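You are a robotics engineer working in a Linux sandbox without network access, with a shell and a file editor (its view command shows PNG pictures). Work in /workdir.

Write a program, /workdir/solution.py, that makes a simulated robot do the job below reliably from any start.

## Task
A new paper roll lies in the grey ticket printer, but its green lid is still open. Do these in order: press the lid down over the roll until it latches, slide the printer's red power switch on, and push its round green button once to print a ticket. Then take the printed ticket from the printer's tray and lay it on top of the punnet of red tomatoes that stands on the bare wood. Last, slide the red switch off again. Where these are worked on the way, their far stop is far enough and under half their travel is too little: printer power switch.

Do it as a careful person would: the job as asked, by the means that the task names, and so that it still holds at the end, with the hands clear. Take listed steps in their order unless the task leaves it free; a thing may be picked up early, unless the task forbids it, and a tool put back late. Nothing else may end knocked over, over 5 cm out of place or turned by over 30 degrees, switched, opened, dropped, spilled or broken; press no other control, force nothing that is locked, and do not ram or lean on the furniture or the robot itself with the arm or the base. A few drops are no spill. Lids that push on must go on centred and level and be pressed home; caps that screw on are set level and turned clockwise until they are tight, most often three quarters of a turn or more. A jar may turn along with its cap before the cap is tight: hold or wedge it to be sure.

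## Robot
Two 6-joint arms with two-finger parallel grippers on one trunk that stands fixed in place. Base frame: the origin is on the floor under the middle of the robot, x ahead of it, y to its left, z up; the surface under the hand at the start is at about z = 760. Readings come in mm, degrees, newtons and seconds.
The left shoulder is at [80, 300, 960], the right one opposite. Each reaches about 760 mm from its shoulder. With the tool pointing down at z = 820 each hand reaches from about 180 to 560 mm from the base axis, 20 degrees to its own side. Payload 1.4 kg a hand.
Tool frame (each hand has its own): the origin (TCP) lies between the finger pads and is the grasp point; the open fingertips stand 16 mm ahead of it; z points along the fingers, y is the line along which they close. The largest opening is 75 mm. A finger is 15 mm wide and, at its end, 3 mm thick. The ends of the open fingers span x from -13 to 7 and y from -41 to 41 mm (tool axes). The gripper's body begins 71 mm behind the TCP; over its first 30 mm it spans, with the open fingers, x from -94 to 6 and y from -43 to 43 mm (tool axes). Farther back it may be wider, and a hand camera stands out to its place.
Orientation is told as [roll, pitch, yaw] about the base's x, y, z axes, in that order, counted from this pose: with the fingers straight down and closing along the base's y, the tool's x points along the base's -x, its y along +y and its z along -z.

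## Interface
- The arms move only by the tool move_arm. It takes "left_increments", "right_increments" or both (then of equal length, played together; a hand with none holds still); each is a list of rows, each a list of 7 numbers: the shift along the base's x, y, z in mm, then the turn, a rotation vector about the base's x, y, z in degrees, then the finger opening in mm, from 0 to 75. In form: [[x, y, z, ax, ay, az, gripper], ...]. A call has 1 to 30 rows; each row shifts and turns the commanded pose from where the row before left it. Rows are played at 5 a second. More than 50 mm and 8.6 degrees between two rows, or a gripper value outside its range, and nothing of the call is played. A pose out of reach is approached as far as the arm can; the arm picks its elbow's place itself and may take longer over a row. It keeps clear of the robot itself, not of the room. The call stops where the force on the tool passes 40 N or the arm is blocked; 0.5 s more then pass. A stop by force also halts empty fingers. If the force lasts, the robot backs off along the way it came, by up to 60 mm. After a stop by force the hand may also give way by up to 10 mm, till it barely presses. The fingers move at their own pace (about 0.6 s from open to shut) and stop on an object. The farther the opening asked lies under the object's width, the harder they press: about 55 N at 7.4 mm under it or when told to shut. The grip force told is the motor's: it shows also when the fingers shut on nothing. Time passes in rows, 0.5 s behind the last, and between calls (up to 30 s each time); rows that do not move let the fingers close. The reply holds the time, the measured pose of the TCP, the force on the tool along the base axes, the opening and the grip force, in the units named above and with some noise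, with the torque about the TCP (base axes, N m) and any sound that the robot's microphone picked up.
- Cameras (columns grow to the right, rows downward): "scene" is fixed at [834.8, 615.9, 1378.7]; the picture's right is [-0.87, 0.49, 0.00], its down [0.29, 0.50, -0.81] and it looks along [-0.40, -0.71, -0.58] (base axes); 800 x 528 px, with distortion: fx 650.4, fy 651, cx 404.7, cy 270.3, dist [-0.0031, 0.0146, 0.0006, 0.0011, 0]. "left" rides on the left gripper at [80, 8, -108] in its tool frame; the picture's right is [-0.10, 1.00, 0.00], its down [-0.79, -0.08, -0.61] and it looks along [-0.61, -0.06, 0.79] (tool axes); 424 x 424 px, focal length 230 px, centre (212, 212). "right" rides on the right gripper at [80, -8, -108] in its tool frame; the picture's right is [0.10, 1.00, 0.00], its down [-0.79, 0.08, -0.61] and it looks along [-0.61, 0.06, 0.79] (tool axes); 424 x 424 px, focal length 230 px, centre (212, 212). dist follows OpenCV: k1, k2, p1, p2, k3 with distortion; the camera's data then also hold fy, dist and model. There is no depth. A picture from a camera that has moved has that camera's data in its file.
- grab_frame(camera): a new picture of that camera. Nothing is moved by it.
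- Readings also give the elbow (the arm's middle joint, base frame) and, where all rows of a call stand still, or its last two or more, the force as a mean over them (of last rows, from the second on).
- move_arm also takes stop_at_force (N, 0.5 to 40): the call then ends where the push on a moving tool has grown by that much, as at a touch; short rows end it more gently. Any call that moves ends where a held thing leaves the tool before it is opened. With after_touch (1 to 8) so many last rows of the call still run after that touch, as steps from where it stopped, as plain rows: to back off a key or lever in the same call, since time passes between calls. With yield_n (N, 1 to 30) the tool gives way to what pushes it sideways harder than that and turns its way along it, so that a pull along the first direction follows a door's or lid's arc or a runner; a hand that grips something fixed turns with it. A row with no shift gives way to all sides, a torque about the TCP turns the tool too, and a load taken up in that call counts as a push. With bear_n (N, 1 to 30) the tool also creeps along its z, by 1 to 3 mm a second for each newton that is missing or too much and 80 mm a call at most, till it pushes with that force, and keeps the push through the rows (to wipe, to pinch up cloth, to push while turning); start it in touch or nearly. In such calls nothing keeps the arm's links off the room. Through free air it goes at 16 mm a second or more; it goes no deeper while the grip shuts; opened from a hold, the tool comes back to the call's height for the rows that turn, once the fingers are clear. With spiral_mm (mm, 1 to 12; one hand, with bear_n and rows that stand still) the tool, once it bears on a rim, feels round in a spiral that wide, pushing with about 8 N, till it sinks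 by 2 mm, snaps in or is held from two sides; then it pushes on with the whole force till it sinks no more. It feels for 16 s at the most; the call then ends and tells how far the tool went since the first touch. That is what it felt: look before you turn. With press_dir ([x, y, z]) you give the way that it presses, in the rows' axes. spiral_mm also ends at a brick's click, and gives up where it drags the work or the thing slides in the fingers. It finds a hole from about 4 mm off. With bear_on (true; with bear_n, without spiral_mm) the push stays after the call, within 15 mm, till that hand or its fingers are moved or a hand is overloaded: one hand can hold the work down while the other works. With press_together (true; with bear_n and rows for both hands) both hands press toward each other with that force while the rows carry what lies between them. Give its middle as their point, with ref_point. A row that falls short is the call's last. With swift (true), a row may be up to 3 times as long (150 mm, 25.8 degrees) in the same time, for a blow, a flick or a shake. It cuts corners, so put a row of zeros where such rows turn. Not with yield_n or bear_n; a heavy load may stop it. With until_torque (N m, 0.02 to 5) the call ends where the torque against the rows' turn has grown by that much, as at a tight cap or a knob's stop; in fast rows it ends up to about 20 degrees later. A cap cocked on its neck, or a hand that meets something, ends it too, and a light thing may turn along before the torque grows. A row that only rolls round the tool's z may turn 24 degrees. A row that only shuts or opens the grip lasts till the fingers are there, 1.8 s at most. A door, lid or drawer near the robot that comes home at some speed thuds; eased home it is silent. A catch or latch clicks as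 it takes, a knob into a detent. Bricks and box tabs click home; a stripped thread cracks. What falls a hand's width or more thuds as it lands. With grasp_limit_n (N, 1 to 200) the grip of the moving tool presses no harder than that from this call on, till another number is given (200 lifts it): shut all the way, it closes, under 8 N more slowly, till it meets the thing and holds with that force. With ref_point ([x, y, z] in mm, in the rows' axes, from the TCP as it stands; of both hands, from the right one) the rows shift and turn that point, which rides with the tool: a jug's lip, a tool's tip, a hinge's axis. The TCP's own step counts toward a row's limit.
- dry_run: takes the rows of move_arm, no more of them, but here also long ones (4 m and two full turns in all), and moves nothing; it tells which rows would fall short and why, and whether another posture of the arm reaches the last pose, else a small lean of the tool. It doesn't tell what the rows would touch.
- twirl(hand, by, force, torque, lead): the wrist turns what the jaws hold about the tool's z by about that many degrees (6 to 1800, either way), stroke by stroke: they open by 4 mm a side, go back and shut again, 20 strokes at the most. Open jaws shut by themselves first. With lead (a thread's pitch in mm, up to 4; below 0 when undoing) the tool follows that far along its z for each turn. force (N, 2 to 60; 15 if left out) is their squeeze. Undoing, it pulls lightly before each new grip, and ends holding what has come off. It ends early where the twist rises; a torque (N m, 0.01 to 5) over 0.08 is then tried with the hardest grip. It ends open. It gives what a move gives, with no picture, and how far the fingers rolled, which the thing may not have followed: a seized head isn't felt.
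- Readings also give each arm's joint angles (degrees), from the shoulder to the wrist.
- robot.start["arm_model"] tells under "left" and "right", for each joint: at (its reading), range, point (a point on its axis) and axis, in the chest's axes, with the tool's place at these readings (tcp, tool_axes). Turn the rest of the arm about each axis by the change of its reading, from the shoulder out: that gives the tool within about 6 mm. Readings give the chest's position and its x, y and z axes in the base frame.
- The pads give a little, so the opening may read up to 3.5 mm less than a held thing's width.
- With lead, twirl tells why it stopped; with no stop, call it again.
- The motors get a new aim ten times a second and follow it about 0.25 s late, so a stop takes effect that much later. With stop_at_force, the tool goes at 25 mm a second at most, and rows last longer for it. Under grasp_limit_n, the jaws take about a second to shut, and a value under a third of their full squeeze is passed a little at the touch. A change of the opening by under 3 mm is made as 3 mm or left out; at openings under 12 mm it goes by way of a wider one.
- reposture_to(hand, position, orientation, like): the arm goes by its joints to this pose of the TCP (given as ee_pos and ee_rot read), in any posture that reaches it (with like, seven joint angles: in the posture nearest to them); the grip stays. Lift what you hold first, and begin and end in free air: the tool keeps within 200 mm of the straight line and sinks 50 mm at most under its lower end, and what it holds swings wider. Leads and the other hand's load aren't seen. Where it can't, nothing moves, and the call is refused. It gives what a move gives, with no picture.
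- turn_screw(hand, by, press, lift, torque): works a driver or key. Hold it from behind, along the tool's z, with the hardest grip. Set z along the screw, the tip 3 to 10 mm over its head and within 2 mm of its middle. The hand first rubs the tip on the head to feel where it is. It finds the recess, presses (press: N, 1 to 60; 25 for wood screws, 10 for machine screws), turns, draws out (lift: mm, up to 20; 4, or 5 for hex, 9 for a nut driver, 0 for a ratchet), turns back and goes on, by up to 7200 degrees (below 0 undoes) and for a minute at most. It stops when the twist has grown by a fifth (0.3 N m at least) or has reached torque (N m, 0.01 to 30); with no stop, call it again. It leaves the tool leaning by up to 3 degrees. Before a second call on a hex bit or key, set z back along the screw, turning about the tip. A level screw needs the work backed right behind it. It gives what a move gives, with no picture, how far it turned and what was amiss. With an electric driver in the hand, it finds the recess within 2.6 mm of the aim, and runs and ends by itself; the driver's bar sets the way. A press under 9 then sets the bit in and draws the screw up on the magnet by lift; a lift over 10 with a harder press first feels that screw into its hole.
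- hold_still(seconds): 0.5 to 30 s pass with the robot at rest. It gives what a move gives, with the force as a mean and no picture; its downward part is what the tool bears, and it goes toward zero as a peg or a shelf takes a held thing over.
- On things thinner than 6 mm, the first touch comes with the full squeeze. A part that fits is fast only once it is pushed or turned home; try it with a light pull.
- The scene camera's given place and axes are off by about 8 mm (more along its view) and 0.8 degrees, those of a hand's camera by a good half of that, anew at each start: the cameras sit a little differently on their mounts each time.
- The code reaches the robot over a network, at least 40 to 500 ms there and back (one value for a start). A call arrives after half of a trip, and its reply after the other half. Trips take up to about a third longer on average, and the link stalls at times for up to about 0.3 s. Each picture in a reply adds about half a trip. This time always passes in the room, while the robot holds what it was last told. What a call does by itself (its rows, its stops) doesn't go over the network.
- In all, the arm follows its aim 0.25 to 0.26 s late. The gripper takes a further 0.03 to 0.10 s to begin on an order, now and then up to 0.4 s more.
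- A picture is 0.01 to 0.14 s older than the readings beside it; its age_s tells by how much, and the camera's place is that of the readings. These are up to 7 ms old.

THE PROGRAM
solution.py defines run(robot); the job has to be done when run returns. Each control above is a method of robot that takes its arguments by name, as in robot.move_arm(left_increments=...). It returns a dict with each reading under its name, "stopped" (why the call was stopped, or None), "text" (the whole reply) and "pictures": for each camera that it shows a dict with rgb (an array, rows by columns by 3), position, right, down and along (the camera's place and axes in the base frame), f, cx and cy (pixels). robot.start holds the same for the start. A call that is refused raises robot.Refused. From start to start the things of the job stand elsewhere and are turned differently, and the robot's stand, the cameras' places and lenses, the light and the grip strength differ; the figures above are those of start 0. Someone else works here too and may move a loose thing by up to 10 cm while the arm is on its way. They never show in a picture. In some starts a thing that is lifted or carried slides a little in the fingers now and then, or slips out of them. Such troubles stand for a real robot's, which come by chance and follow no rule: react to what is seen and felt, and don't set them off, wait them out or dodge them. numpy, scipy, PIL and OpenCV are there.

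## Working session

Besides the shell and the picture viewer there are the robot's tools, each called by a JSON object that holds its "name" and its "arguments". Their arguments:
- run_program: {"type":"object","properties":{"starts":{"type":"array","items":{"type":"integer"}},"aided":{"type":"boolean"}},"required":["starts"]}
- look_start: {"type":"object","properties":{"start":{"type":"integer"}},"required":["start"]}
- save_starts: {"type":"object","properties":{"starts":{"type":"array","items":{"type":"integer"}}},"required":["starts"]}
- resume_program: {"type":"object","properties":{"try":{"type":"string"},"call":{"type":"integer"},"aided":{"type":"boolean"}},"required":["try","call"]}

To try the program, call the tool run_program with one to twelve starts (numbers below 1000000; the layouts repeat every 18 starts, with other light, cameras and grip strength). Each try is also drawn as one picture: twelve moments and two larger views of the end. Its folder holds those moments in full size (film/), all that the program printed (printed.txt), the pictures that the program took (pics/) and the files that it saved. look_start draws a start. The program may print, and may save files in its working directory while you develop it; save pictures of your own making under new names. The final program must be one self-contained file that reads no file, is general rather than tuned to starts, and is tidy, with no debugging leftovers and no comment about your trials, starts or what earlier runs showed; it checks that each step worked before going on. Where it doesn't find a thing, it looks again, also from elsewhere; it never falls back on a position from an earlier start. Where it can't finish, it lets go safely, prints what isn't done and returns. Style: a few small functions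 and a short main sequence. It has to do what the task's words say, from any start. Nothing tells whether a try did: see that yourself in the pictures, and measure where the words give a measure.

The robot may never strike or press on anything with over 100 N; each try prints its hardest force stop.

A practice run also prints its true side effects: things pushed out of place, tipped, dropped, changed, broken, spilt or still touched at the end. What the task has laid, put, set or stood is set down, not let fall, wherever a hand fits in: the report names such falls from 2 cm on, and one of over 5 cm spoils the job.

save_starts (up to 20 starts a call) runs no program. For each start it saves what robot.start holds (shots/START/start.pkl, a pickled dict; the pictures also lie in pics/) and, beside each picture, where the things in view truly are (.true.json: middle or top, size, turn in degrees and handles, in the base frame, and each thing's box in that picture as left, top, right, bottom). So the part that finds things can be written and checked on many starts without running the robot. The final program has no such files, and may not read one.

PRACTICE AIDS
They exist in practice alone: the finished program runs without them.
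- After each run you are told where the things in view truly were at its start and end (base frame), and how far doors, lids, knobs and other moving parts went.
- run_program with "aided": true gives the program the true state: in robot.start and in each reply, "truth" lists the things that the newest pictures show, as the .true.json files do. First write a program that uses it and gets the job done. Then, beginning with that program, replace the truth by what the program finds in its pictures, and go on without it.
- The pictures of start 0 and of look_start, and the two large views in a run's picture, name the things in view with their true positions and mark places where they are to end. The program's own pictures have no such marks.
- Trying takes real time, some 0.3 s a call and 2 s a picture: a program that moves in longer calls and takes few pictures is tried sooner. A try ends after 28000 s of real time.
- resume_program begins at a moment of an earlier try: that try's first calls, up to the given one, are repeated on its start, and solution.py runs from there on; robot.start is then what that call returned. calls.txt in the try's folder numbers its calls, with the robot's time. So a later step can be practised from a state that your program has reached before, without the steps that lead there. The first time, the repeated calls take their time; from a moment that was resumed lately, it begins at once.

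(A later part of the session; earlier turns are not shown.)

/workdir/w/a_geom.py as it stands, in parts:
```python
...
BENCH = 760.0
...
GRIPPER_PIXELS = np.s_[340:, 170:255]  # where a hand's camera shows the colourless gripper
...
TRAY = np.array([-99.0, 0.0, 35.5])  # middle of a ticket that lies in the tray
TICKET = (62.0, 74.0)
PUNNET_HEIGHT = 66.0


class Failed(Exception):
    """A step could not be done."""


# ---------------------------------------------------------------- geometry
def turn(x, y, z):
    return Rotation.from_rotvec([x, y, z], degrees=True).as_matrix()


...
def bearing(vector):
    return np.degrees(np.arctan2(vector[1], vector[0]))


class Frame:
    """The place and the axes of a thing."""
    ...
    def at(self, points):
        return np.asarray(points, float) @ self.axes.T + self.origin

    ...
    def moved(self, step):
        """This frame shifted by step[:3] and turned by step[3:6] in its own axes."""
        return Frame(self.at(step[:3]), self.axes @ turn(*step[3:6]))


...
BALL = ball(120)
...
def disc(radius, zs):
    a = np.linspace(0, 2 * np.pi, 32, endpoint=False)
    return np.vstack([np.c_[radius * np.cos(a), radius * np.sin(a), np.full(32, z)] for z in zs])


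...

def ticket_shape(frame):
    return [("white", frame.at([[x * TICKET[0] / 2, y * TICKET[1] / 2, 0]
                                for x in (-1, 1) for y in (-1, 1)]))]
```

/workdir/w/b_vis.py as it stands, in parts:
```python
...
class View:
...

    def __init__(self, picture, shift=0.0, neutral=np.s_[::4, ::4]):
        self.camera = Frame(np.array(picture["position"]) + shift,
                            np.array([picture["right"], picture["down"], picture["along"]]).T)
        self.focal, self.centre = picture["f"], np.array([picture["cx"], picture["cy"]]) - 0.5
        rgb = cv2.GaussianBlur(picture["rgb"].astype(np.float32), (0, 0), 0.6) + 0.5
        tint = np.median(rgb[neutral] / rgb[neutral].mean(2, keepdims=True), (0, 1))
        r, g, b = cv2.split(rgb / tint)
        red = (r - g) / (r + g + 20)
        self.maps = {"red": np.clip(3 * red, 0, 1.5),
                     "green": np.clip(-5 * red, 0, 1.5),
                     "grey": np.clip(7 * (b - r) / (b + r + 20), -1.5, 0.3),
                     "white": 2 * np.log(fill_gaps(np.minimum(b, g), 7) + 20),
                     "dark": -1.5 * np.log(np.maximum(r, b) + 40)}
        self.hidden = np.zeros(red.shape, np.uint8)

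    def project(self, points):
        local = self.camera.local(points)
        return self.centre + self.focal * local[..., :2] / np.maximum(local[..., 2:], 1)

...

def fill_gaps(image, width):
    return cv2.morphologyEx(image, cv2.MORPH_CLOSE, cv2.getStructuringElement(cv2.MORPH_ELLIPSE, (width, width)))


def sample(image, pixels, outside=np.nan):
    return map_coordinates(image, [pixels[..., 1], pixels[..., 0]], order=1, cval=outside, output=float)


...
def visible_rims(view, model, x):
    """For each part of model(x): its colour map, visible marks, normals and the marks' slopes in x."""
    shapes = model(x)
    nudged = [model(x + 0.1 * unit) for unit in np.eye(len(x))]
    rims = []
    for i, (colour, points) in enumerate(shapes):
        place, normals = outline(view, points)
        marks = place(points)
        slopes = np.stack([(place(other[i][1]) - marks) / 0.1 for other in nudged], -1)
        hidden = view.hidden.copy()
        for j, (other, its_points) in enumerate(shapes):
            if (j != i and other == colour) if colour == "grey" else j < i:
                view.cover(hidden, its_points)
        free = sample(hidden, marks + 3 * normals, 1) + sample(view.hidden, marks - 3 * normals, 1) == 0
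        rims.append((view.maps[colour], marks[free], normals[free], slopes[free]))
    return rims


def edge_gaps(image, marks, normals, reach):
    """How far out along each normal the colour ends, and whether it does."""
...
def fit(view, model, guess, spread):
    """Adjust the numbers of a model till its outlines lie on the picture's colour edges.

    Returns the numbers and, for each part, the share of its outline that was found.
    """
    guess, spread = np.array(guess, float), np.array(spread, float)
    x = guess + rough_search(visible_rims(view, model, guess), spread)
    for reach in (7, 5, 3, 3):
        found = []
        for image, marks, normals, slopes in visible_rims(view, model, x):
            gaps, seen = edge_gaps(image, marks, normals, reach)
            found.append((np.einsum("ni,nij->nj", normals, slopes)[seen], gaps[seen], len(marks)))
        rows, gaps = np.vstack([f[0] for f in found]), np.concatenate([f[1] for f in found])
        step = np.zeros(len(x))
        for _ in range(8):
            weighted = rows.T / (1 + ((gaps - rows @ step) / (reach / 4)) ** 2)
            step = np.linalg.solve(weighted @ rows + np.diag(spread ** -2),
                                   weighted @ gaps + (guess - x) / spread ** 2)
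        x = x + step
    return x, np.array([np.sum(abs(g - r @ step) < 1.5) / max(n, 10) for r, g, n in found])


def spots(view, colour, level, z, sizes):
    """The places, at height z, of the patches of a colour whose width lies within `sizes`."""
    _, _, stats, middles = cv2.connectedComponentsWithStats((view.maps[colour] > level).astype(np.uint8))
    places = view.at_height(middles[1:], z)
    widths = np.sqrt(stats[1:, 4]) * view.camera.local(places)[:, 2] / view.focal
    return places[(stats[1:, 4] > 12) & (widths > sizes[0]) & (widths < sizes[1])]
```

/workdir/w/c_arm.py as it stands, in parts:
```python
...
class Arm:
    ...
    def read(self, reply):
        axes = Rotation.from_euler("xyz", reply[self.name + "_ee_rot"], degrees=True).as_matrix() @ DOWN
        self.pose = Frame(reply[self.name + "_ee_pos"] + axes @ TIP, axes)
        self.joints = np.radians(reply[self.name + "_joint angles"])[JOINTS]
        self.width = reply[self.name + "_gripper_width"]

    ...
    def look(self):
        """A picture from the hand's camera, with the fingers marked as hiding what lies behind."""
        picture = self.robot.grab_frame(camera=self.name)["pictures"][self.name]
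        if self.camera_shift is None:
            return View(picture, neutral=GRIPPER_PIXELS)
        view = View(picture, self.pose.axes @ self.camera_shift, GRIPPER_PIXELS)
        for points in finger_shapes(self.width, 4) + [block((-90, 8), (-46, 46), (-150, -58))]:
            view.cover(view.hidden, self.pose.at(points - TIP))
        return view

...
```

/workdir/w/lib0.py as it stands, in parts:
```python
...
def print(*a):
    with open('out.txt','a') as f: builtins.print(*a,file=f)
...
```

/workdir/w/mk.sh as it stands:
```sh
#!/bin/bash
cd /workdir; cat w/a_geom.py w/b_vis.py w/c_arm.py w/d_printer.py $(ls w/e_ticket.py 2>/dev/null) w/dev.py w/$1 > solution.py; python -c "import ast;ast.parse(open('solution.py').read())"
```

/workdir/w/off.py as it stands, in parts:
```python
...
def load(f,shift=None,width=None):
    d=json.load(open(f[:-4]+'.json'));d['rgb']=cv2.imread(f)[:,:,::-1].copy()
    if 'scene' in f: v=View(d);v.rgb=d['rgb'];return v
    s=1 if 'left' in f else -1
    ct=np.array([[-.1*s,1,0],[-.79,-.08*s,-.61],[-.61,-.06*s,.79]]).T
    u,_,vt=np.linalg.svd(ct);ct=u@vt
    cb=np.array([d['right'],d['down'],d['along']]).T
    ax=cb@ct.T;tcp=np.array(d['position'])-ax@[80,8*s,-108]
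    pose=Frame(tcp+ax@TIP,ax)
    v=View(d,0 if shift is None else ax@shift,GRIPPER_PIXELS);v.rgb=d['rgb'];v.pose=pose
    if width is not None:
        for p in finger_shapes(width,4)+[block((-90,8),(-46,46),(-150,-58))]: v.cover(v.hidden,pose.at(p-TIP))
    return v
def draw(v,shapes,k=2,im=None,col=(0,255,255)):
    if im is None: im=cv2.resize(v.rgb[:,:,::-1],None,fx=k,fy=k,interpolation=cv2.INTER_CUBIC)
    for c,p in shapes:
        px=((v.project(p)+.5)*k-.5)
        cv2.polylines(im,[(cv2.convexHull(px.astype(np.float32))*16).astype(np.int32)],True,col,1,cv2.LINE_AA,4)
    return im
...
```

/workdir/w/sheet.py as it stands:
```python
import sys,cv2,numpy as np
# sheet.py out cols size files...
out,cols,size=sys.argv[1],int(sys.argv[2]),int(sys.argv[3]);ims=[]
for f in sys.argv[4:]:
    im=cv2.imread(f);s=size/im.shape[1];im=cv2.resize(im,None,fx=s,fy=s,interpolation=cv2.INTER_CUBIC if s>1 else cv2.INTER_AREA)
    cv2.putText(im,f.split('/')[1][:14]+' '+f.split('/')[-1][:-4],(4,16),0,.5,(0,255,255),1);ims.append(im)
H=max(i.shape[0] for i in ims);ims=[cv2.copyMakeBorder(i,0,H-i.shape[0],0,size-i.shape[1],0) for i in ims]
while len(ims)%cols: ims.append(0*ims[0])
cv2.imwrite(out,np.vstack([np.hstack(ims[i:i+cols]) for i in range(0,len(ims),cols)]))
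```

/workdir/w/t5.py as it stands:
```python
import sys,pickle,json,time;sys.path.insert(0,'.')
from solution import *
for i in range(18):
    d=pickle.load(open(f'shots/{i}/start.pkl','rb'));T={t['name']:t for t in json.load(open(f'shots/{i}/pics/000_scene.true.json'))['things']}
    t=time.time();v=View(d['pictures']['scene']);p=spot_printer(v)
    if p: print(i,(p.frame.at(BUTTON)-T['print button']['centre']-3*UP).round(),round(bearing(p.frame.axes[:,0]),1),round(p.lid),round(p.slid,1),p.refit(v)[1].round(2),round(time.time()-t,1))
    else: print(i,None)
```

View /workdir/w/z.png

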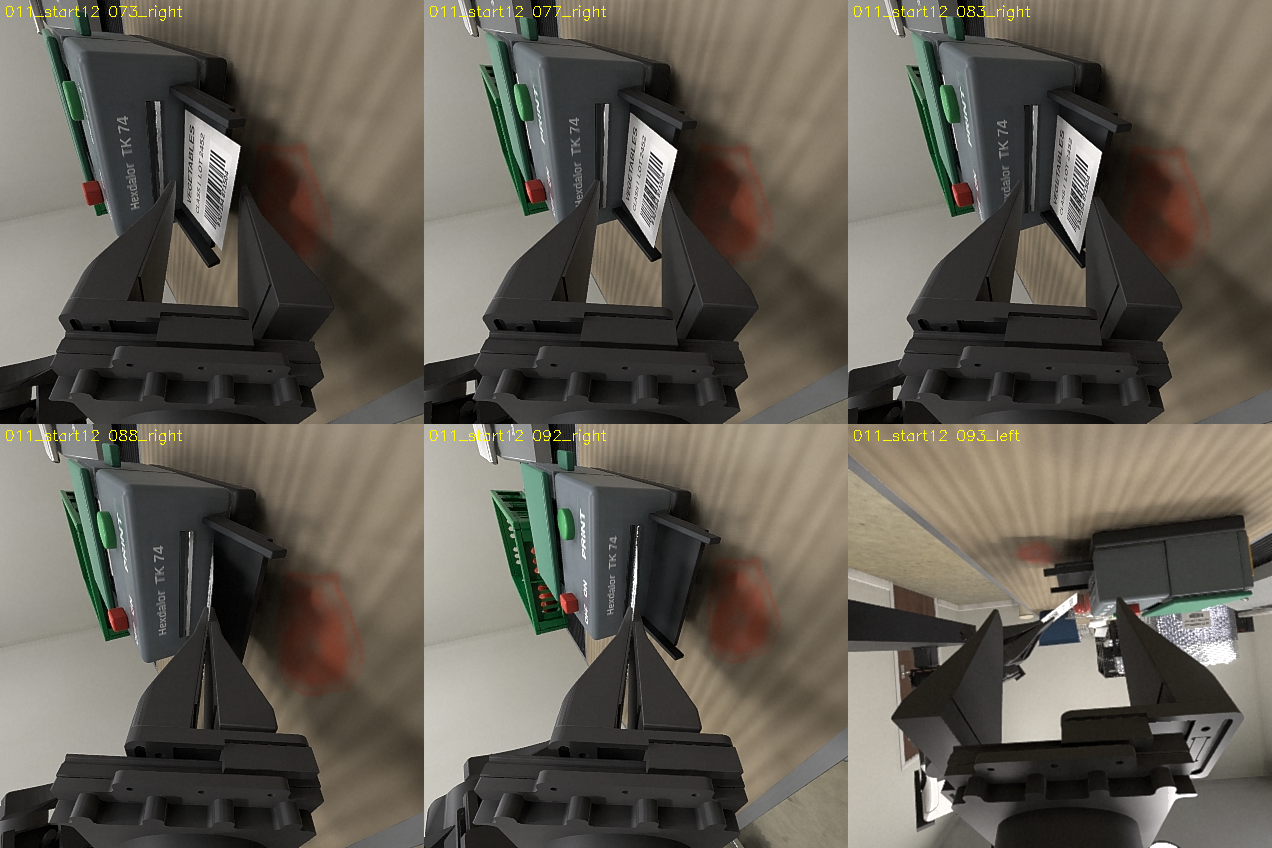

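```bash
cd /workdir; python - <<'E'
import json,glob
t=json.load(open(glob.glob('shots/6/pics/*right.true.json')[0]));print(str(t)[:900])
E
cat > w/t7.py <<'E'
exec(open('/workdir/w/off.py').read())
def truth(i,name):
    t=json.load(open(glob.glob(f'shots/{i}/pics/*scene.true.json')[0]))
    t=t if isinstance(t,list) else list(t.values())[0]
    return [o for o in t if o['name']==name][0]
if __name__=='__main__':
  ims=[]
  for i in range(18):
    o=truth(i,'tomato punnet');c=o.get('middle_mm') or o.get('middle') or o.get('position_mm');print(o) if i==0 else 0
E
python w/t7.py
```

```text
{'time_s': 0.0, 'things': [{'name': 'printer lid', 'centre': [586.0, -30.0, 899.0], 'handles': [[563.0, -30.0, 936.0]], 'moves': 'turns', 'axis': [0.0, 1.0, 0.0], 'pivot': [610.0, -30.0, 857.0], 'now': 59.6, 'shut_open': [0.0, 105.0], 'box': [367, 339, 424, 396]}, {'name': 'printer power switch', 'centre': [473.0, 13.0, 859.0], 'moves': 'slides', 'axis': [0.0, -1.0, 0.0], 'now': 0.0, 'shut_open': [0.0, 24.0]}, {'name': 'print button', 'centre': [475.0, -62.0, 856.0], 'moves': 'slides', 'axis': [0.0, 0.0, -1.0], 'now': -0.0, 'shut_open': [0.0, 3.0]}, {'name': 'tomato punnet', 'centre': [347.0, -346.0, 793.0], 'size': [166.0, 108.0, 66.0], 'yaw': -151.0, 'tilt': 0, 'foot_top_z': [760.0, 826.0], 'box': [17, 0, 269, 203]}, {'name': 'printer lid release lever', 'centre': [531.0, -103.0, 834.0], 'moves': 'slides', 'axis': [0.0, 0.0, -1.0], 'now': -0.0, 'shut_open': [0.0, 6.0], 'box': [370, 276Traceback (most recent call last):
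  File "/workdir/w/t7.py", line 9, in <module>
    o=truth(i,'tomato punnet');c=o.get('middle_mm') or o.get('middle') or o.get('position_mm');print(o) if i==0 else 0
  File "/workdir/w/t7.py", line 5, in truth
    return [o for o in t if o['name']==name][0]
                       ^
TypeError: 'float' object is not iterable
```

```bash
cd /workdir; cat >> w/off.py <<'E'
def truth(i,name):
    for f in glob.glob(f'/workdir/shots/{i}/pics/*.true.json'):
        for o in json.load(open(f))['things']:
            if o['name']==name: return o
E
cat > w/t7.py <<'E'
exec(open('/workdir/w/off.py').read())
ims=[]
g=np.stack(np.meshgrid(np.arange(-105,105)+.5,np.arange(-80,80)+.5),-1)
for cam in ('scene','right'):
  for i in range(18):
    o=truth(i,'tomato punnet');F=Frame([*o['centre'][:2],BENCH+30],turn(0,0,o['yaw']))
    v=load(glob.glob(f'shots/{i}/pics/*{cam}.png')[0])
    px=v.project(F.at(np.concatenate([g,0*g[...,:1]],-1))).astype(np.float32)
    im=cv2.remap(v.rgb[:,:,::-1].copy(),px[...,0],px[...,1],cv2.INTER_CUBIC)
    for x in (-46,0,46):
        for y in (-23,23): cv2.circle(im,(105+x,80+y),1,(0,255,255),-1)
    cv2.rectangle(im,(105-83,80-54),(105+83,80+54),(0,255,0),1)
    cv2.putText(im,str(i),(2,12),0,.45,(255,255,0));ims.append(im)
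cv2.imwrite('w/z.png',np.vstack([np.hstack(ims[i:i+6]) for i in range(0,36,6)]))
E
python w/t7.py
```

```text
(no output)
```

View /workdir/w/z.png

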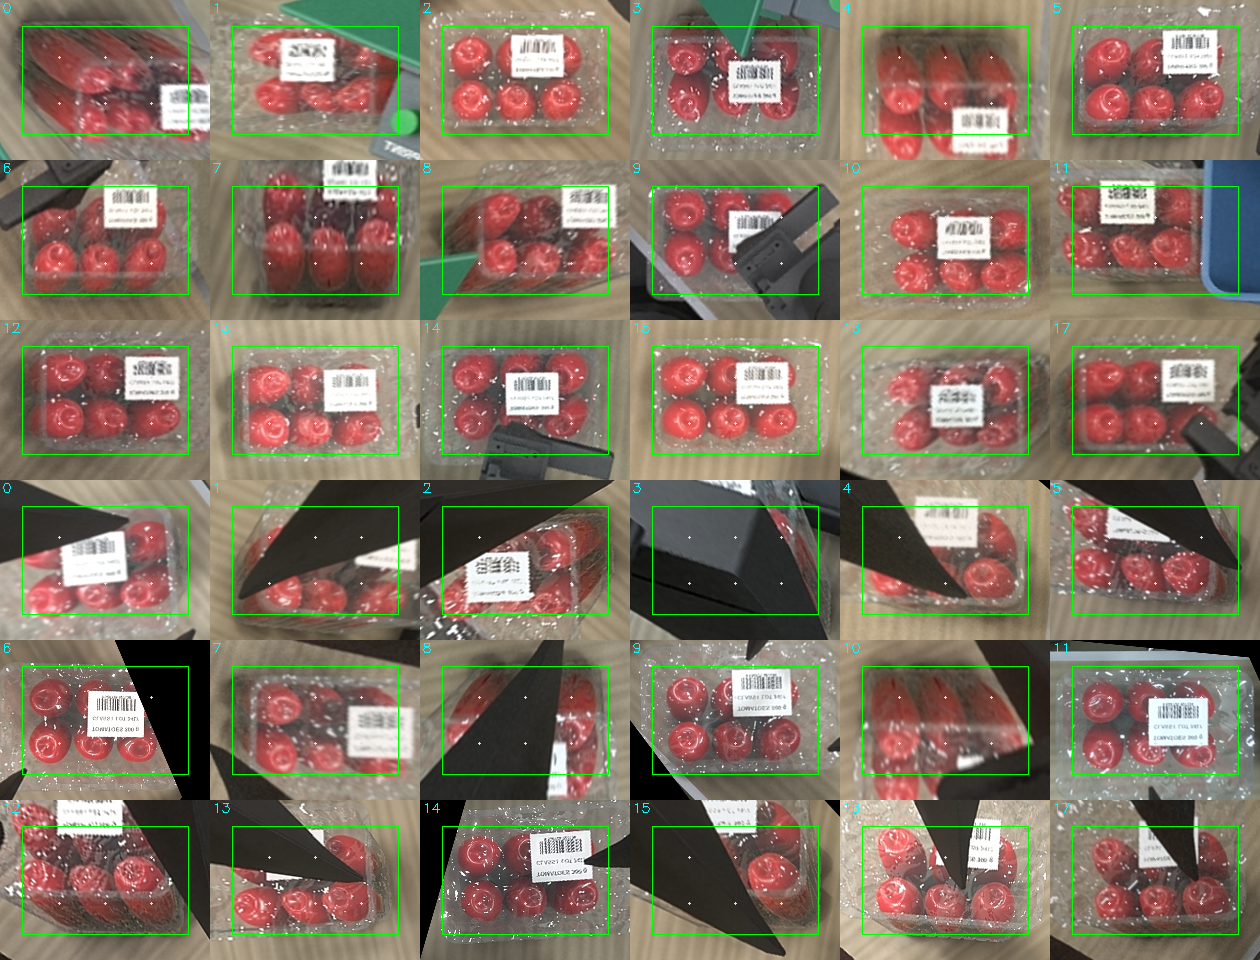

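```bash
cd /workdir; python - <<'E'
s=open('w/b_vis.py').read()
s=s.replace("""            if (j != i and other == colour) if colour == "grey" else j < i:
""","""            if j < i or (j > i and other == colour):
""")
open('w/b_vis.py','w').write(s)
E
cat > w/t8.py <<'E'
exec(open('/workdir/w/off.py').read())
def shapes(F,p):
    sx,sy,r,z,lx,ly,lw,lh=p
    return [('white',F.at([[lx+a*lw/2,ly+b*lh/2,66] for a in (-1,1) for b in (-1,1)]))]+[('red',F.at(BALL*r+[a*sx,b*sy/2,z])) for a in (-1,0,1) for b in (-1,1)]
p0=np.array([46,46,20,24,22,-12,46,38.])
cases=[(i,'scene') for i in (0,2,4,5,6,7,8,10,11,12,13,15,16,17)]+[(i,'right') for i in (7,9,11,14,16,17,6,0)]
V=[]
for i,cam in cases:
    o=truth(i,'tomato punnet');v=load(glob.glob(f'shots/{i}/pics/*{cam}.png')[0],None,75 if cam=='right' else None)
    V.append([v,Frame([*o['centre'][:2],BENCH],turn(0,0,o['yaw']))])
for it in range(3):
  A=np.zeros((8,8));b=np.zeros(8);ims=[]
  for (i,cam),e in zip(cases,V):
    v,F=e
    x,fo=fit(v,lambda x:shapes(F.moved(x),p0),[0]*6,[12,12,8,1,1,3] if it==0 else [2,2,3,.5,.5,1]);F=e[1]=F.moved(x)
    if it==2: print(i,cam,(fo*100).round())
    if fo[0]>.6:
      R=[];G=[]
      for image,marks,normals,slopes in visible_rims(v,lambda x:shapes(F.moved(x),p0+x[6:]),np.zeros(14)):
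        g,s=edge_gaps(image,marks,normals,3);R.append(np.einsum('ni,nij->nj',normals,slopes)[s]);G.append(g[s])
      R=np.vstack(R);G=np.concatenate(G);w=1/(1+G**2);H=(R.T*w)@R+np.diag([1e-3,1e-3,.05,1,1,.1]+[0]*8);g=(R.T*w)@G
      K=H[6:,:6]@np.linalg.inv(H[:6,:6]);A+=H[6:,6:]-K@H[:6,6:];b+=g[6:]-K@g[:6]
    c=v.project(F.at([0,0,30])).astype(int)*2;im=cv2.copyMakeBorder(draw(v,shapes(F,p0),2),300,300,300,300,0);h=105 if cam=='scene' else 200
    ims.append(cv2.resize(im[c[1]+300-h:c[1]+300+h,c[0]+300-h:c[0]+300+h],(210,210)))
  p0=p0+np.linalg.solve(A+.05*np.eye(8),b);print(p0)
ims+=[0*ims[0]]*2
cv2.imwrite('w/z.png',np.vstack([np.hstack(ims[i:i+6]) for i in range(0,24,6)]))
E
time python w/t8.py
```

```text
[ 45.5  44.7  20.5  26.7  21.1 -12.   48.3  39.2]
[ 45.4  44.1  20.8  28.3  20.7 -11.9  49.4  39.9]
0 scene [100.  30.  58.  20.  50.  60.  10.]
2 scene [100.  93. 100.  50. 100.  73.  93.]
4 scene [100.  73.  73.  70.  40.  64.  30.]
5 scene [73. 72. 58. 50. 50.  0. 24.]
6 scene [100.  33.  56.  40.  88.  60.  65.]
7 scene [100.  50.  70.   0.  70.  60.  80.]
8 scene [100.  21.  18.  40.  30.   0.  31.]
10 scene [100. 100.  92.  30.  70.  79.  62.]
11 scene [72. 73. 58.  0. 30. 64. 36.]
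12 scene [100.  68.  50.  67. 100.  20.  58.]
13 scene [100.  55.  47.  75.  75.  40.  62.]
15 scene [ 97. 100.  90.  85.  87.  77. 100.]
16 scene [100.  60.  80.  10.  40.  45.  30.]
17 scene [100.  73.  38.  50.  60.   0.  27.]
7 right [18. 50. 35. 30. 50. 40. 10.]
9 right [92. 53. 79. 18. 71. 42. 39.]
11 right [94. 78. 61. 50. 25. 31. 86.]
14 right [90. 67. 63. 50. 57. 27. 50.]
16 right [91. 65. 43. 20. 52. 59. 32.]
17 right [100.  74.  45.  20.  47.  50.  35.]
6 right [96. 85. 68. 93. 43. 50. 69.]
0 right [100.  30. 100.   0.  80.  58.  35.]
[ 45.3  43.8  20.9  29.2  20.6 -11.9  49.8  40.2]
real	0m8.361s
user	0m8.356s
sys	0m0.264s
```

View /workdir/w/z.png

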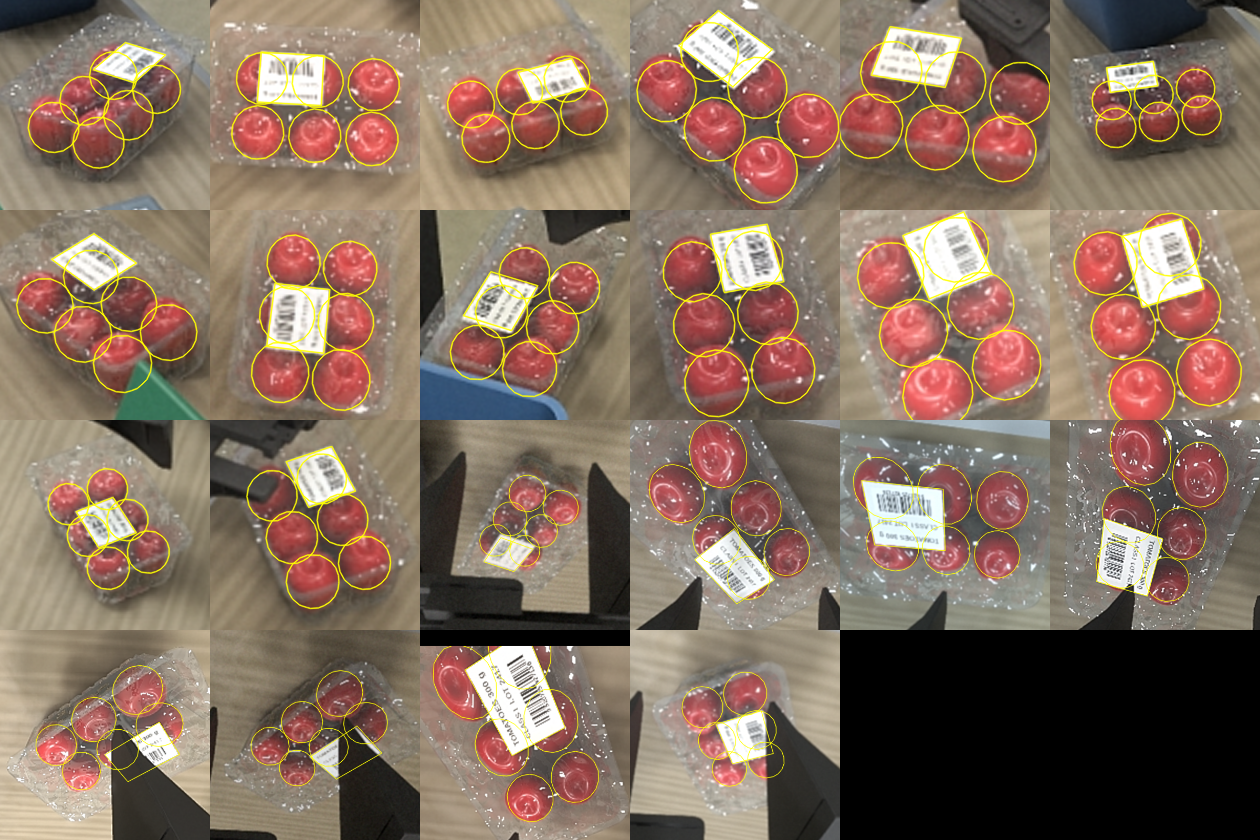

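```bash
cd /workdir; grep -rih "short\|reach" runs/*/printed.txt runs/*/out.txt | sort | uniq | cut -c1-300 | head
python - <<'E'
s=open('w/a_geom.py').read()
s=s.replace("""TICKET = (62.0, 74.0)
PUNNET_HEIGHT = 66.0
""","""TICKET = (62.0, 74.0)
GRIP_DEPTH = 19.0  # how much of the ticket goes between the fingers

# The punnet's frame lies on the bench under its middle, x along its length.
PUNNET_TOP = np.array([0.0, 0.0, 66.0])
PUNNET_LABEL = np.array([20.6, -12.0, 66.0])
TOMATOES = np.array([[x, y, 30.0] for x in (-45.3, 0, 45.3) for y in (-21.8, 21.8)])
""")
s=s[:s.index("def ticket_shape")]+'''def sheet(length, width):
    return np.array([[x * length / 2, y * width / 2, 0] for x in (-1, 1) for y in (-1, 1)])


def ticket_shapes(frame):
    return [("white", frame.at(sheet(*TICKET)))]


def punnet_shapes(frame):
    return ([("white", frame.at(sheet(50, 40) + PUNNET_LABEL))]
            + [("red", frame.at(21 * BALL + middle)) for middle in TOMATOES])


'''
open('w/a_geom.py','w').write(s)
s=open('w/b_vis.py').read()
s=s.replace("def spots(view",'''def locate(view, shapes, frame, shift, tilt, yaw):
    """Fit a rigid thing near a frame, within these spreads. Returns its frame and the shares found."""
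    x, found = fit(view, lambda x: shapes(frame.moved(x)), np.zeros(6), [*np.ones(3) * shift, tilt, tilt, yaw])
    return frame.moved(x), found


def best_match(view, colour, z, inside, around):
    """The level frame, anywhere on the bench, that has most colour at some points and least at others."""
    grid = np.stack([*np.meshgrid(np.arange(100, 900, 4), np.arange(-720, 720, 4))], -1)
    pixels = view.project(np.concatenate([grid, np.full_like(grid[..., :1], z)], -1))
    plan = cv2.GaussianBlur(sample(view.maps[colour], pixels, 0), (0, 0), 1)
    best = (-np.inf, None)
    for yaw in range(0, 180, 10):
        kernel = np.zeros((61, 61))
        for points, weight in ((inside, 1 / len(inside)), (around, -1 / len(around))):
            cells = np.round(points @ turn(0, 0, yaw).T / 4).astype(int) + 30
            np.add.at(kernel, (cells[:, 1], cells[:, 0]), weight)
        _, score, _, (column, row) = cv2.minMaxLoc(cv2.filter2D(plan, -1, kernel))
        if score > best[0]:
            best = (score, Frame([*grid[row, column], BENCH], turn(0, 0, yaw)))
    return best[1]


def spots(view''')
open('w/b_vis.py','w').write(s)
E
cat > w/e_ticket.py <<'E'
# ---------------------------------------------------------------- the punnet and the ticket

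def spot_punnet(view):
    """The punnet in a picture: six red balls under a white label, with no red around them."""
    inside = np.vstack([middle + 14 * BALL[::6] for middle in TOMATOES])
    guess = best_match(view, "red", BENCH + 35, inside, disc(1, [0]) * [105, 80, 0])
    best, best_score = None, 0.9
    for yaw in (0, 180):
        punnet, found = locate(view, punnet_shapes, guess.moved([0, 0, 0, 0, 0, yaw]), 7, 1.5, 6)
        score = found[0] + found[1:].mean()
        if score > best_score:
            best, best_score = punnet, score
    spot_punnet.score = best_score
    return best


E
cat > w/t9.py <<'E'
exec(open('/workdir/w/off.py').read())
import time
for i in range(18):
  o=truth(i,'tomato punnet');out=[]
  for cam in ('scene','right','left'):
    v=load(glob.glob(f'shots/{i}/pics/*{cam}.png')[0],None,75 if cam!='scene' else None)
    t=time.time();p=spot_punnet(v)
    out.append(f"{cam[0]} "+('None' if p is None else f"{p.origin-[*o['centre'][:2],760]} {(bearing(p.axes[:,0])-o['yaw']+180)%360-180:.0f} {spot_punnet.score:.2f}"))
  print(i,' | '.join(out),f'{time.time()-t:.1f}')
E
python w/t9.py
```

```text
right hand would fall short: row 2 (row 2: the arm would meet the robot's body; short by 74.0 mm and 0.0 degrees; no clear posture reaches the last pose from here)
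0 s [-0.7  4.9  9.1] 1 1.36 | r [ 5.9 -4.7 -0.2] -5 1.45 | l None 0.2
1 s [12.   9.2 -6.6] 0 1.37 | r None | l None 0.2
2 s None | r [ 5.2 -3.4 -1. ] -1 1.09 | l None 0.2
3 s [ 3.1  6.4 -3. ] -1 1.64 | r None | l None 0.2
4 s [ 0.4 -9.8 14.4] -1 1.58 | r [-2.4 -1.8  1.1] 1 1.11 | l None 0.2
5 s [ 2.6 -6.4  3.2] -1 1.46 | r [ 24.3  11.2 -14.8] 4 1.17 | l None 0.2
6 s [ 7.1 -1.1 -0.9] -1 1.55 | r [ 12.4   3.  -11.5] 1 1.65 | l None 0.2
7 s [15.2 -3.   8.3] 1 1.58 | r [ 7.   7.1 -2.6] -1 1.37 | l None 0.2
8 s [ 3.  -7.1  0.4] -0 1.25 | r None | l None 0.2
9 s None | r [ 0.5 -2.7 -6.4] -1 1.50 | l None 0.1
10 s [14.7 -8.1 -8.9] -1 1.71 | r None | l None 0.2
11 s None | r [ 5.6  6.4 -4.9] -0 1.50 | l None 0.1
12 s [ 6.9 -1.7  4.7] -0 1.58 | r None | l None 0.2
13 s None | r None | l None 0.1
14 s None | r [-0.4 -5.6 -2.9] -4 1.43 | l None 0.2
15 s None | r None | l None 0.2
16 s None | r [-7.4 -1.8  3.7] 5 1.39 | l None 0.2
17 s [  9.6 -12.1   1. ] -1 1.47 | r [-7.8  2.7 -1.9] -1 1.47 | l None 0.2
```

```bash
cd /workdir; python - <<'E'
s=open('w/b_vis.py').read()
a=s.index("def best_match");b=s.index("def spots(view")
s=s[:a]+'''def plan_of(view, colour, z):
    """A colour map as if seen from straight above, at height z, on the grid PLAN."""
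    pixels = view.project(np.dstack([PLAN, np.full(PLAN.shape[:2], z)]))
    return sample(view.maps[colour], pixels, 0) * (sample(view.hidden, pixels, 1) == 0)


def matches(layers, count):
    """The best level frames for a pattern. Each layer is a plan and the points that sample it."""
    yaws = range(0, 180, 10)
    scores = np.zeros((len(yaws), *PLAN.shape[:2]))
    for score, yaw in zip(scores, yaws):
        for plan, points in layers:
            kernel = np.zeros((61, 61))
            cells = np.round(points @ turn(0, 0, yaw).T / PLAN_CELL).astype(int) + 30
            np.add.at(kernel, (cells[:, 1], cells[:, 0]), 1 / len(points))
            score += cv2.filter2D(cv2.GaussianBlur(plan, (0, 0), 1), -1, kernel)
    for _ in range(count):
        i, row, column = np.unravel_index(scores.argmax(), scores.shape)
        if scores.max() > 0.2:
            yield Frame([*PLAN[row, column], BENCH], turn(0, 0, yaws[i]))
        scores[:, np.linalg.norm(PLAN - PLAN[row, column], axis=2) < 50] = 0


'''+s[b:]
open('w/b_vis.py','w').write(s)
s=open('w/a_geom.py').read()
s=s.replace("""UP = np""","""PLAN_CELL = 4.0
PLAN = np.dstack(np.meshgrid(np.arange(100, 900, PLAN_CELL), np.arange(-720, 720, PLAN_CELL)))
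UP = np""",1)
open('w/a_geom.py','w').write(s)
E
cat > w/e_ticket.py <<'E'
# ---------------------------------------------------------------- the punnet and the ticket

def spot_punnet(view):
    """The punnet in a picture: six red balls under a white label, with bare wood around them."""
    red, green = plan_of(view, "red", BENCH + 35), plan_of(view, "green", BENCH + 35)
    inside = np.vstack([middle + 14 * BALL[::6] for middle in TOMATOES])
    best, best_score = None, 1.0
    for guess in matches([(red, inside), (-red - green, disc(1, [0]) * [105, 80, 0])], 3):
        around = sample(view.maps["grey"], view.project(guess.at(disc(125, [0]))))
        if np.sum(around < -0.3) < 10:
            continue
        for yaw in (0, 180):
            punnet, found = locate(view, punnet_shapes, guess.moved([0, 0, 0, 0, 0, yaw]), 7, 1.5, 6)
            if found[0] + found[1:].mean() > best_score:
                best, best_score = punnet, found[0] + found[1:].mean()
    spot_punnet.score = best_score
    return best


E
python w/t9.py
```

```text
0 s [-0.7  4.9  9.1] 1 1.36 | r [ 5.9 -4.7 -0.2] -5 1.45 | l None 0.2
1 s None | r None | l None 0.3
2 s None | r [ 4.3 -7.7  0.8] -5 1.14 | l None 0.2
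3 s [ 3.   6.3 -3.2] -1 1.64 | r None | l None 0.3
4 s [ 0.4 -9.8 14.4] -1 1.58 | r [-2.4 -1.8  1.1] 1 1.11 | l None 0.2
5 s [ 2.6 -6.4  3.2] -1 1.46 | r [ 24.3  11.2 -14.8] 4 1.17 | l None 0.2
6 s [ 7.1 -1.1 -0.9] -1 1.55 | r [ 12.4   3.  -11.5] 1 1.65 | l None 0.2
7 s [15.2 -3.   8.3] 1 1.58 | r [ 6.7  6.9 -2.3] -1 1.28 | l None 0.2
8 s [ 3.  -7.1  0.4] -0 1.25 | r None | l None 0.2
9 s None | r [ 0.5 -2.7 -6.4] -1 1.51 | l None 0.2
10 s [14.7 -8.1 -8.9] -1 1.71 | r None | l None 0.3
11 s [-13.5  23.5  -4.4] -0 1.45 | r [ 5.6  6.4 -4.9] -0 1.50 | l None 0.2
12 s [ 6.9 -1.7  4.7] -0 1.58 | r None | l None 0.2
13 s None | r None | l None 0.2
14 s [-4.9 -3.3 -1.1] -1 1.66 | r [-0.4 -5.6 -2.9] -4 1.43 | l None 0.2
15 s None | r None | l None 0.3
16 s [-15.6   9.4  -3.1] -2 1.40 | r [-7.4 -1.8  3.7] 5 1.39 | l None 0.2
17 s [  9.6 -12.1   1. ] -1 1.47 | r [-7.9  2.7 -1.8] -1 1.45 | l None 0.2
```

```bash
cd /workdir; cat > w/t10.py <<'E'
exec(open('/workdir/w/off.py').read())
for i in (1,2,13,15):
    o=truth(i,'tomato punnet');v=load(glob.glob(f'shots/{i}/pics/*scene.png')[0])
    red, green = plan_of(v, "red", BENCH + 35), plan_of(v, "green", BENCH + 35)
    inside = np.vstack([middle + 14 * BALL[::6] for middle in TOMATOES])
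    print(i,o['centre'],o['yaw'])
    for g in matches([(red, inside), (-red - green, disc(1, [0]) * [105, 80, 0])], 3):
        print('  ',g.origin,bearing(g.axes[:,0]),sample(v.maps["grey"], v.project(g.at(disc(125, [0]))))[::2])
E
python w/t10.py; python w/sheet.py w/z.png 2 636 shots/{1,2,13,15}/pics/*scene.png
```

```text
1 [507.0, -173.0, 793.0] 68.0
   [ 476. -144.  760.] 70.0 [ 0.3 -1.5 -0.2 -0.5 -0.6 -0.5 -0.6 -0.6 -0.3 -0.3 -0.7  0.3  0.3  0.3  0.3  0.1]
2 [574.0, -230.0, 793.0] -136.0
   [ 580. -224.  760.] 40.0 [-0.2 -0.2 -0.2 -0.2 -0.1 -0.2 -0.2 -0.2 -0.3 -0.2 -0.3 -0.1 -0.1 -0.2  0.3  0.1]
   [ 620. -192.  760.] 40.0 [ 0.3 -0.2 -0.2  0.3 -0.2 -0.1 -0.2  0.2  0.1 -0.3 -0.2 -0.1  0.3  0.3  0.3  0.3]
   [ 616. -260.  760.] 40.0 [ 0.3 -0.2 -0.2  0.1  0.2  0.1  0.1 -0.3 -0.2 -0.2 -0.2 -0.2 -0.1  0.3  0.3  0.3]
13 [490.0, -225.0, 793.0] -174.0
   [ 500. -232.  760.] 9.999999999999998 [-0.1 -0.1 -0.  -0.2 -0.1 -0.1 -0.2  0.1  0.2 -0.2 -0.2 -0.2 -0.3 -0.2 -0.2 -0.2]
   [ 552. -228.  760.] 0.0 [ nan  nan -0.1 -0.3  0.3 -0.1 -0.1  0.1  0.3 -1.2 -0.2 -0.3 -0.3  nan  nan  nan]
   [ 504. -284.  760.] 9.999999999999998 [ nan -0.1 -0.2 -0.1 -0.2  0.2 -0.1  0.2 -0.2 -0.2 -0.3 -0.3 -0.3 -0.3  nan  nan]
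15 [510.0, -164.0, 793.0] 168.0
   [ 520. -164.  760.] 170.0 [-0.3 -0.1 -0.1 -0.2 -0.2 -0.2 -0.2 -0.1 -0.2 -0.2 -0.1 -0.3  0.1 -0.2 -0.1  0.2]
   [ 568. -180.  760.] 160.0 [ 0.3 -1.3 -0.2 -0.2 -0.2 -0.2  nan  nan  nan  nan -0.2 -0.2 -0.3 -0.3 -0.3  0.1]
   [ 504. -212.  760.] 170.0 [-0.3  0.3  0.3 -0.2 -0.3 -0.2 -0.3 -0.1 -0.1 -0.2 -0.2 -0.2 -0.2 -0.1  0.1 -0.2]
```

View /workdir/w/z.png

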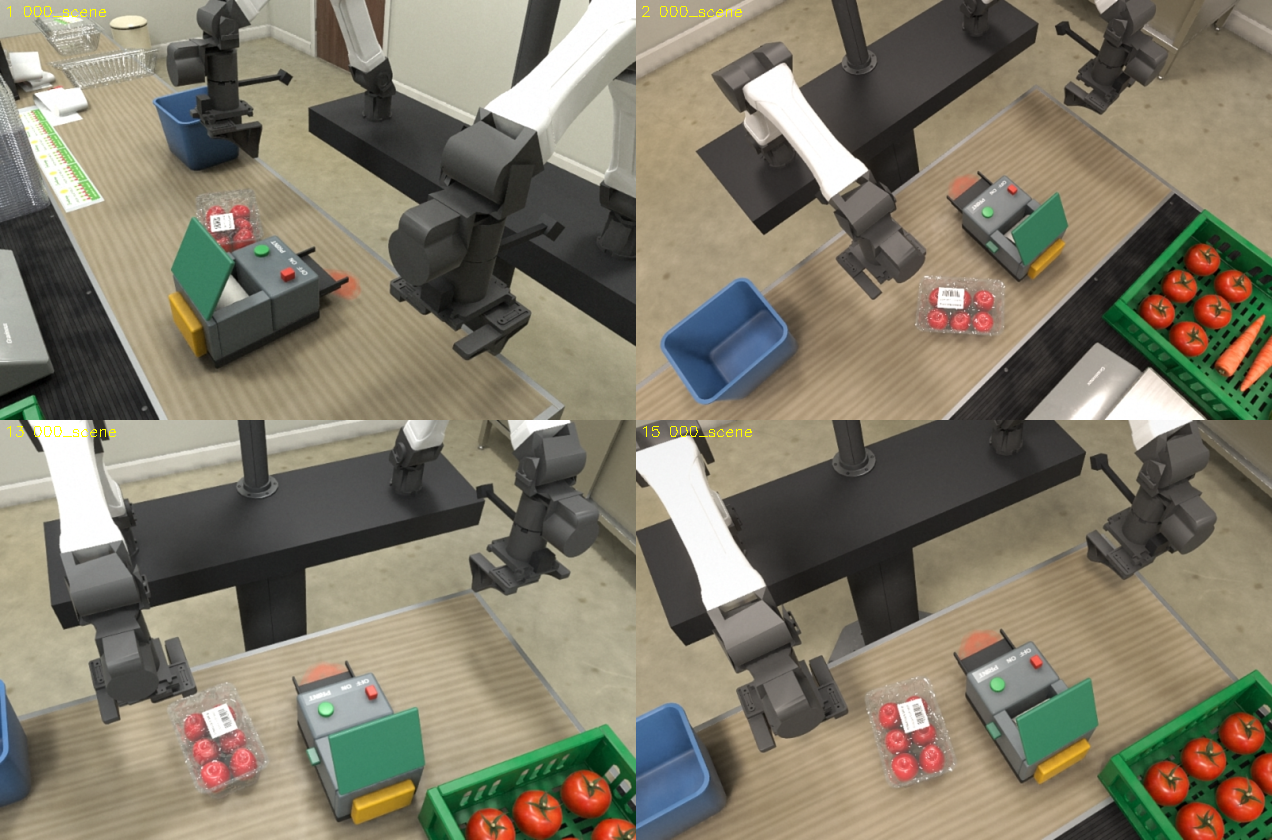

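```bash
cd /workdir; python - <<'E'
s=open('w/b_vis.py').read()
s=s.replace("shift=0.0, neutral=np.s_[::4, ::4]):","shift=0.0):")
s=s.replace("""        tint = np.median(rgb[neutral] / rgb[neutral].mean(2, keepdims=True), (0, 1))
        r, g, b = cv2.split(rgb / tint)
""","""        r, g, b = cv2.split(rgb / tint(rgb))
""")
s=s.replace("def fill_gaps",'''def tint(rgb):
    """A picture's colour cast, from its dark parts: most of them are the colourless robot."""
    pixels = cv2.blur(rgb, (4, 4))[::4, ::4].reshape(-1, 3)
    low, high = np.percentile(pixels.max(1), [4, 22])
    dark = pixels[(pixels.max(1) >= low) & (pixels.max(1) <= high)]
    return np.median(dark / dark.mean(1, keepdims=True), 0)


def fill_gaps''')
open('w/b_vis.py','w').write(s)
s=open('w/c_arm.py').read()
s=s.replace(", neutral=GRIPPER_PIXELS","").replace(", GRIPPER_PIXELS","")
open('w/c_arm.py','w').write(s)
s=open('w/off.py').read()
s=s.replace(",GRIPPER_PIXELS","")
open('w/off.py','w').write(s)
s=open('w/a_geom.py').read()
s=''.join(l for l in s.splitlines(True) if not l.startswith('GRIPPER_PIXELS'))
open('w/a_geom.py','w').write(s)
s=open('w/e_ticket.py').read()
s=s.replace("-red - green,","-red - green / 3,").replace("[105, 80, 0])], 3)","[105, 80, 0])], 4)")
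open('w/e_ticket.py','w').write(s)
E
cat > w/t10.py <<'E'
exec(open('/workdir/w/off.py').read())
np.set_printoptions(precision=2)
for i in range(18):
  out=[]
  for cam in ('left','right','scene'):
    v=load(glob.glob(f'shots/{i}/pics/*{cam}.png')[0]);t=tint(v.rgb.astype(np.float32)+.5)
    o=truth(i,'ticket printer')['centre']
    g=np.nanmedian(plan_of(v,'grey',BENCH)[(abs(PLAN[...,0]-o[0]+80)<100)&(abs(abs(PLAN[...,1]-o[1])-200)<100)&(plan_of(v,'white',BENCH)>9)])
    out.append(f'{cam[0]} {t[0]/t[1]:.2f} {t[2]/t[1]:.2f} wood {g:.2f}')
  print(i,' | '.join(out))
E
python w/t10.py; python w/t9.py; python w/t5.py
```

```text
0 l 1.00 0.99 wood -0.58 | r 0.99 0.97 wood -0.61 | s 0.97 1.02 wood -0.84
1 l 0.77 1.04 wood -0.73 | r 1.04 0.88 wood -0.54 | s 1.00 0.95 wood -0.80
2 l 1.08 0.86 wood -0.38 | r 1.03 0.92 wood -0.62 | s 1.06 0.95 wood -0.79
3 l 0.99 0.96 wood -0.51 | r 0.95 0.99 wood -0.64 | s 0.97 1.04 wood -0.94
4 l 1.07 0.91 wood -0.46 | r 1.05 0.88 wood -0.38 | s 1.03 0.94 wood -0.79
5 l 1.03 0.98 wood -0.62 | r 1.00 0.97 wood -0.71 | s 0.99 1.01 wood -0.87
6 l 1.01 0.95 wood -0.54 | r 1.05 0.94 wood -0.65 | s 1.04 0.96 wood -0.83
7 l 0.97 0.95 wood -0.57 | r 1.03 0.93 wood -0.58 | s 0.98 0.99 wood -0.89
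8 l 1.05 0.93 wood -0.53 | r 0.98 0.96 wood -0.69 | s 1.02 0.96 wood -0.85
9 l 1.04 0.93 wood -0.44 | r 0.99 0.97 wood -0.62 | s 1.00 1.03 wood -0.91
10 l 1.06 0.88 wood -0.45 | r 1.07 0.92 wood -0.56 | s 1.05 0.94 wood -0.81
11 l 1.03 0.89 wood -0.41 | r 0.91 1.00 wood -0.70 | s 1.00 0.94 wood -0.80
12 l 1.05 0.92 wood -0.47 | r 1.04 0.95 wood -0.58 | s 1.01 1.01 wood -0.85
13 l 1.02 0.94 wood -0.47 | r 1.03 0.93 wood -0.57 | s 0.99 0.97 wood -0.76
14 l 0.89 1.00 wood -0.69 | r 0.97 0.99 wood -0.73 | s 0.94 1.01 wood -0.92
15 l 1.09 0.85 wood -0.44 | r 1.04 0.90 wood -0.56 | s 1.03 0.96 wood -0.89
16 l 1.01 0.91 wood -0.42 | r 1.03 0.93 wood -0.60 | s 0.98 0.96 wood -0.67
17 l 1.00 0.88 wood -0.54 | r 1.03 0.91 wood -0.46 | s 1.02 0.95 wood -0.87
0 s [-0.6  4.9  9.2] 1 1.36 | r [ 5.9 -4.7 -0.2] -5 1.45 | l None 0.3
1 s [11.4  7.7 -7.7] -0 1.37 | r None | l None 0.4
2 s [ 3.2  8.8 -9.6] -0 1.86 | r [ 4.3 -7.7  0.8] -5 1.14 | l None 0.2
3 s [ 3.1  6.4 -3. ] -1 1.62 | r None | l None 0.2
4 s [ 0.4 -9.7 14.6] -1 1.56 | r [-2.  -1.6  0.6] 1 1.12 | l None 0.2
5 s [ 2.7 -6.6  3.3] -1 1.46 | r [ 24.1  11.8 -14.6] 4 1.15 | l None 0.3
6 s [ 7.1 -1.1 -0.8] -1 1.55 | r [ 12.4   3.  -11.5] 1 1.65 | l None 0.2
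7 s [15.3 -2.8  8.5] 1 1.58 | r [ 6.7  6.9 -2.3] -1 1.27 | l None 0.3
8 s [ 3.4 -6.8  0.9] -0 1.28 | r None | l None 0.2
9 s [ 1.2 -5.5 -9.3] -0 1.16 | r [ 0.5 -2.7 -6.4] -1 1.49 | l None 0.2
10 s [14.8 -8.2 -8.8] -1 1.71 | r None | l None 0.2
11 s [-13.5  23.5  -4.4] -0 1.45 | r [ 5.6  6.4 -4.9] -0 1.49 | l None 0.2
12 s [ 6.9 -1.7  4.7] -0 1.58 | r None | l None 0.3
13 s [  0.8  -5.8 -11. ] -1 1.59 | r None | l None 0.2
14 s [-4.9 -3.3 -1. ] -1 1.66 | r [-0.4 -5.6 -2.9] -4 1.43 | l None 0.2
15 s [ 4.1  1.5 -7.5] -1 1.84 | r None | l None 0.2
16 s [-15.6   9.4  -3.1] -2 1.40 | r [-7.4 -1.8  3.7] 5 1.38 | l None 0.2
17 s [  9.7 -12.1   1.3] -1 1.47 | r [-7.9  2.7 -1.9] -1 1.45 | l None 0.2
0 [ -4. -10.   1.] -0.9 61 -0.4 0.94 0.5
1 [  9.   4. -10.] 0.6 61 -0.6 0.91 0.6
2 [  3.  10. -10.] -0.4 61 1.2 0.94 0.5
3 [ 1.  2. -6.] -0.1 61 0.5 0.96 0.9
4 [  0. -14.   8.] 0.3 61 -0.9 0.9 1.1
5 [ 4.  1. -2.] -0.1 61 0.2 0.92 0.4
6 [ 2.  7. -9.] -0.2 61 1.1 0.81 0.5
7 [ 6. -9.  1.] 1.0 62 -0.5 0.9 0.5
8 [ -1. -10.  -4.] 0.5 61 -0.5 0.92 0.5
9 [-3. -9. -8.] 1.1 60 0.7 0.83 0.5
10 [ 17.  -8. -10.] -0.3 61 0.3 0.9 0.5
11 [-7. 22.  2.] 0.3 61 0.9 0.83 0.4
12 [ 3.  9. -4.] -0.4 61 0.4 0.9 0.4
13 [ -0.  -5. -13.] -0.8 63 0.6 0.92 0.5
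14 [-1. -6. -5.] -0.7 60 0.6 0.8 0.4
15 [  5.   2. -11.] -0.8 62 0.5 0.94 0.5
16 [-10.   2.  -9.] -1.7 59 1.0 0.89 0.6
17 [ 8. -5. -9.] -0.3 61 0.7 0.88 0.4
```

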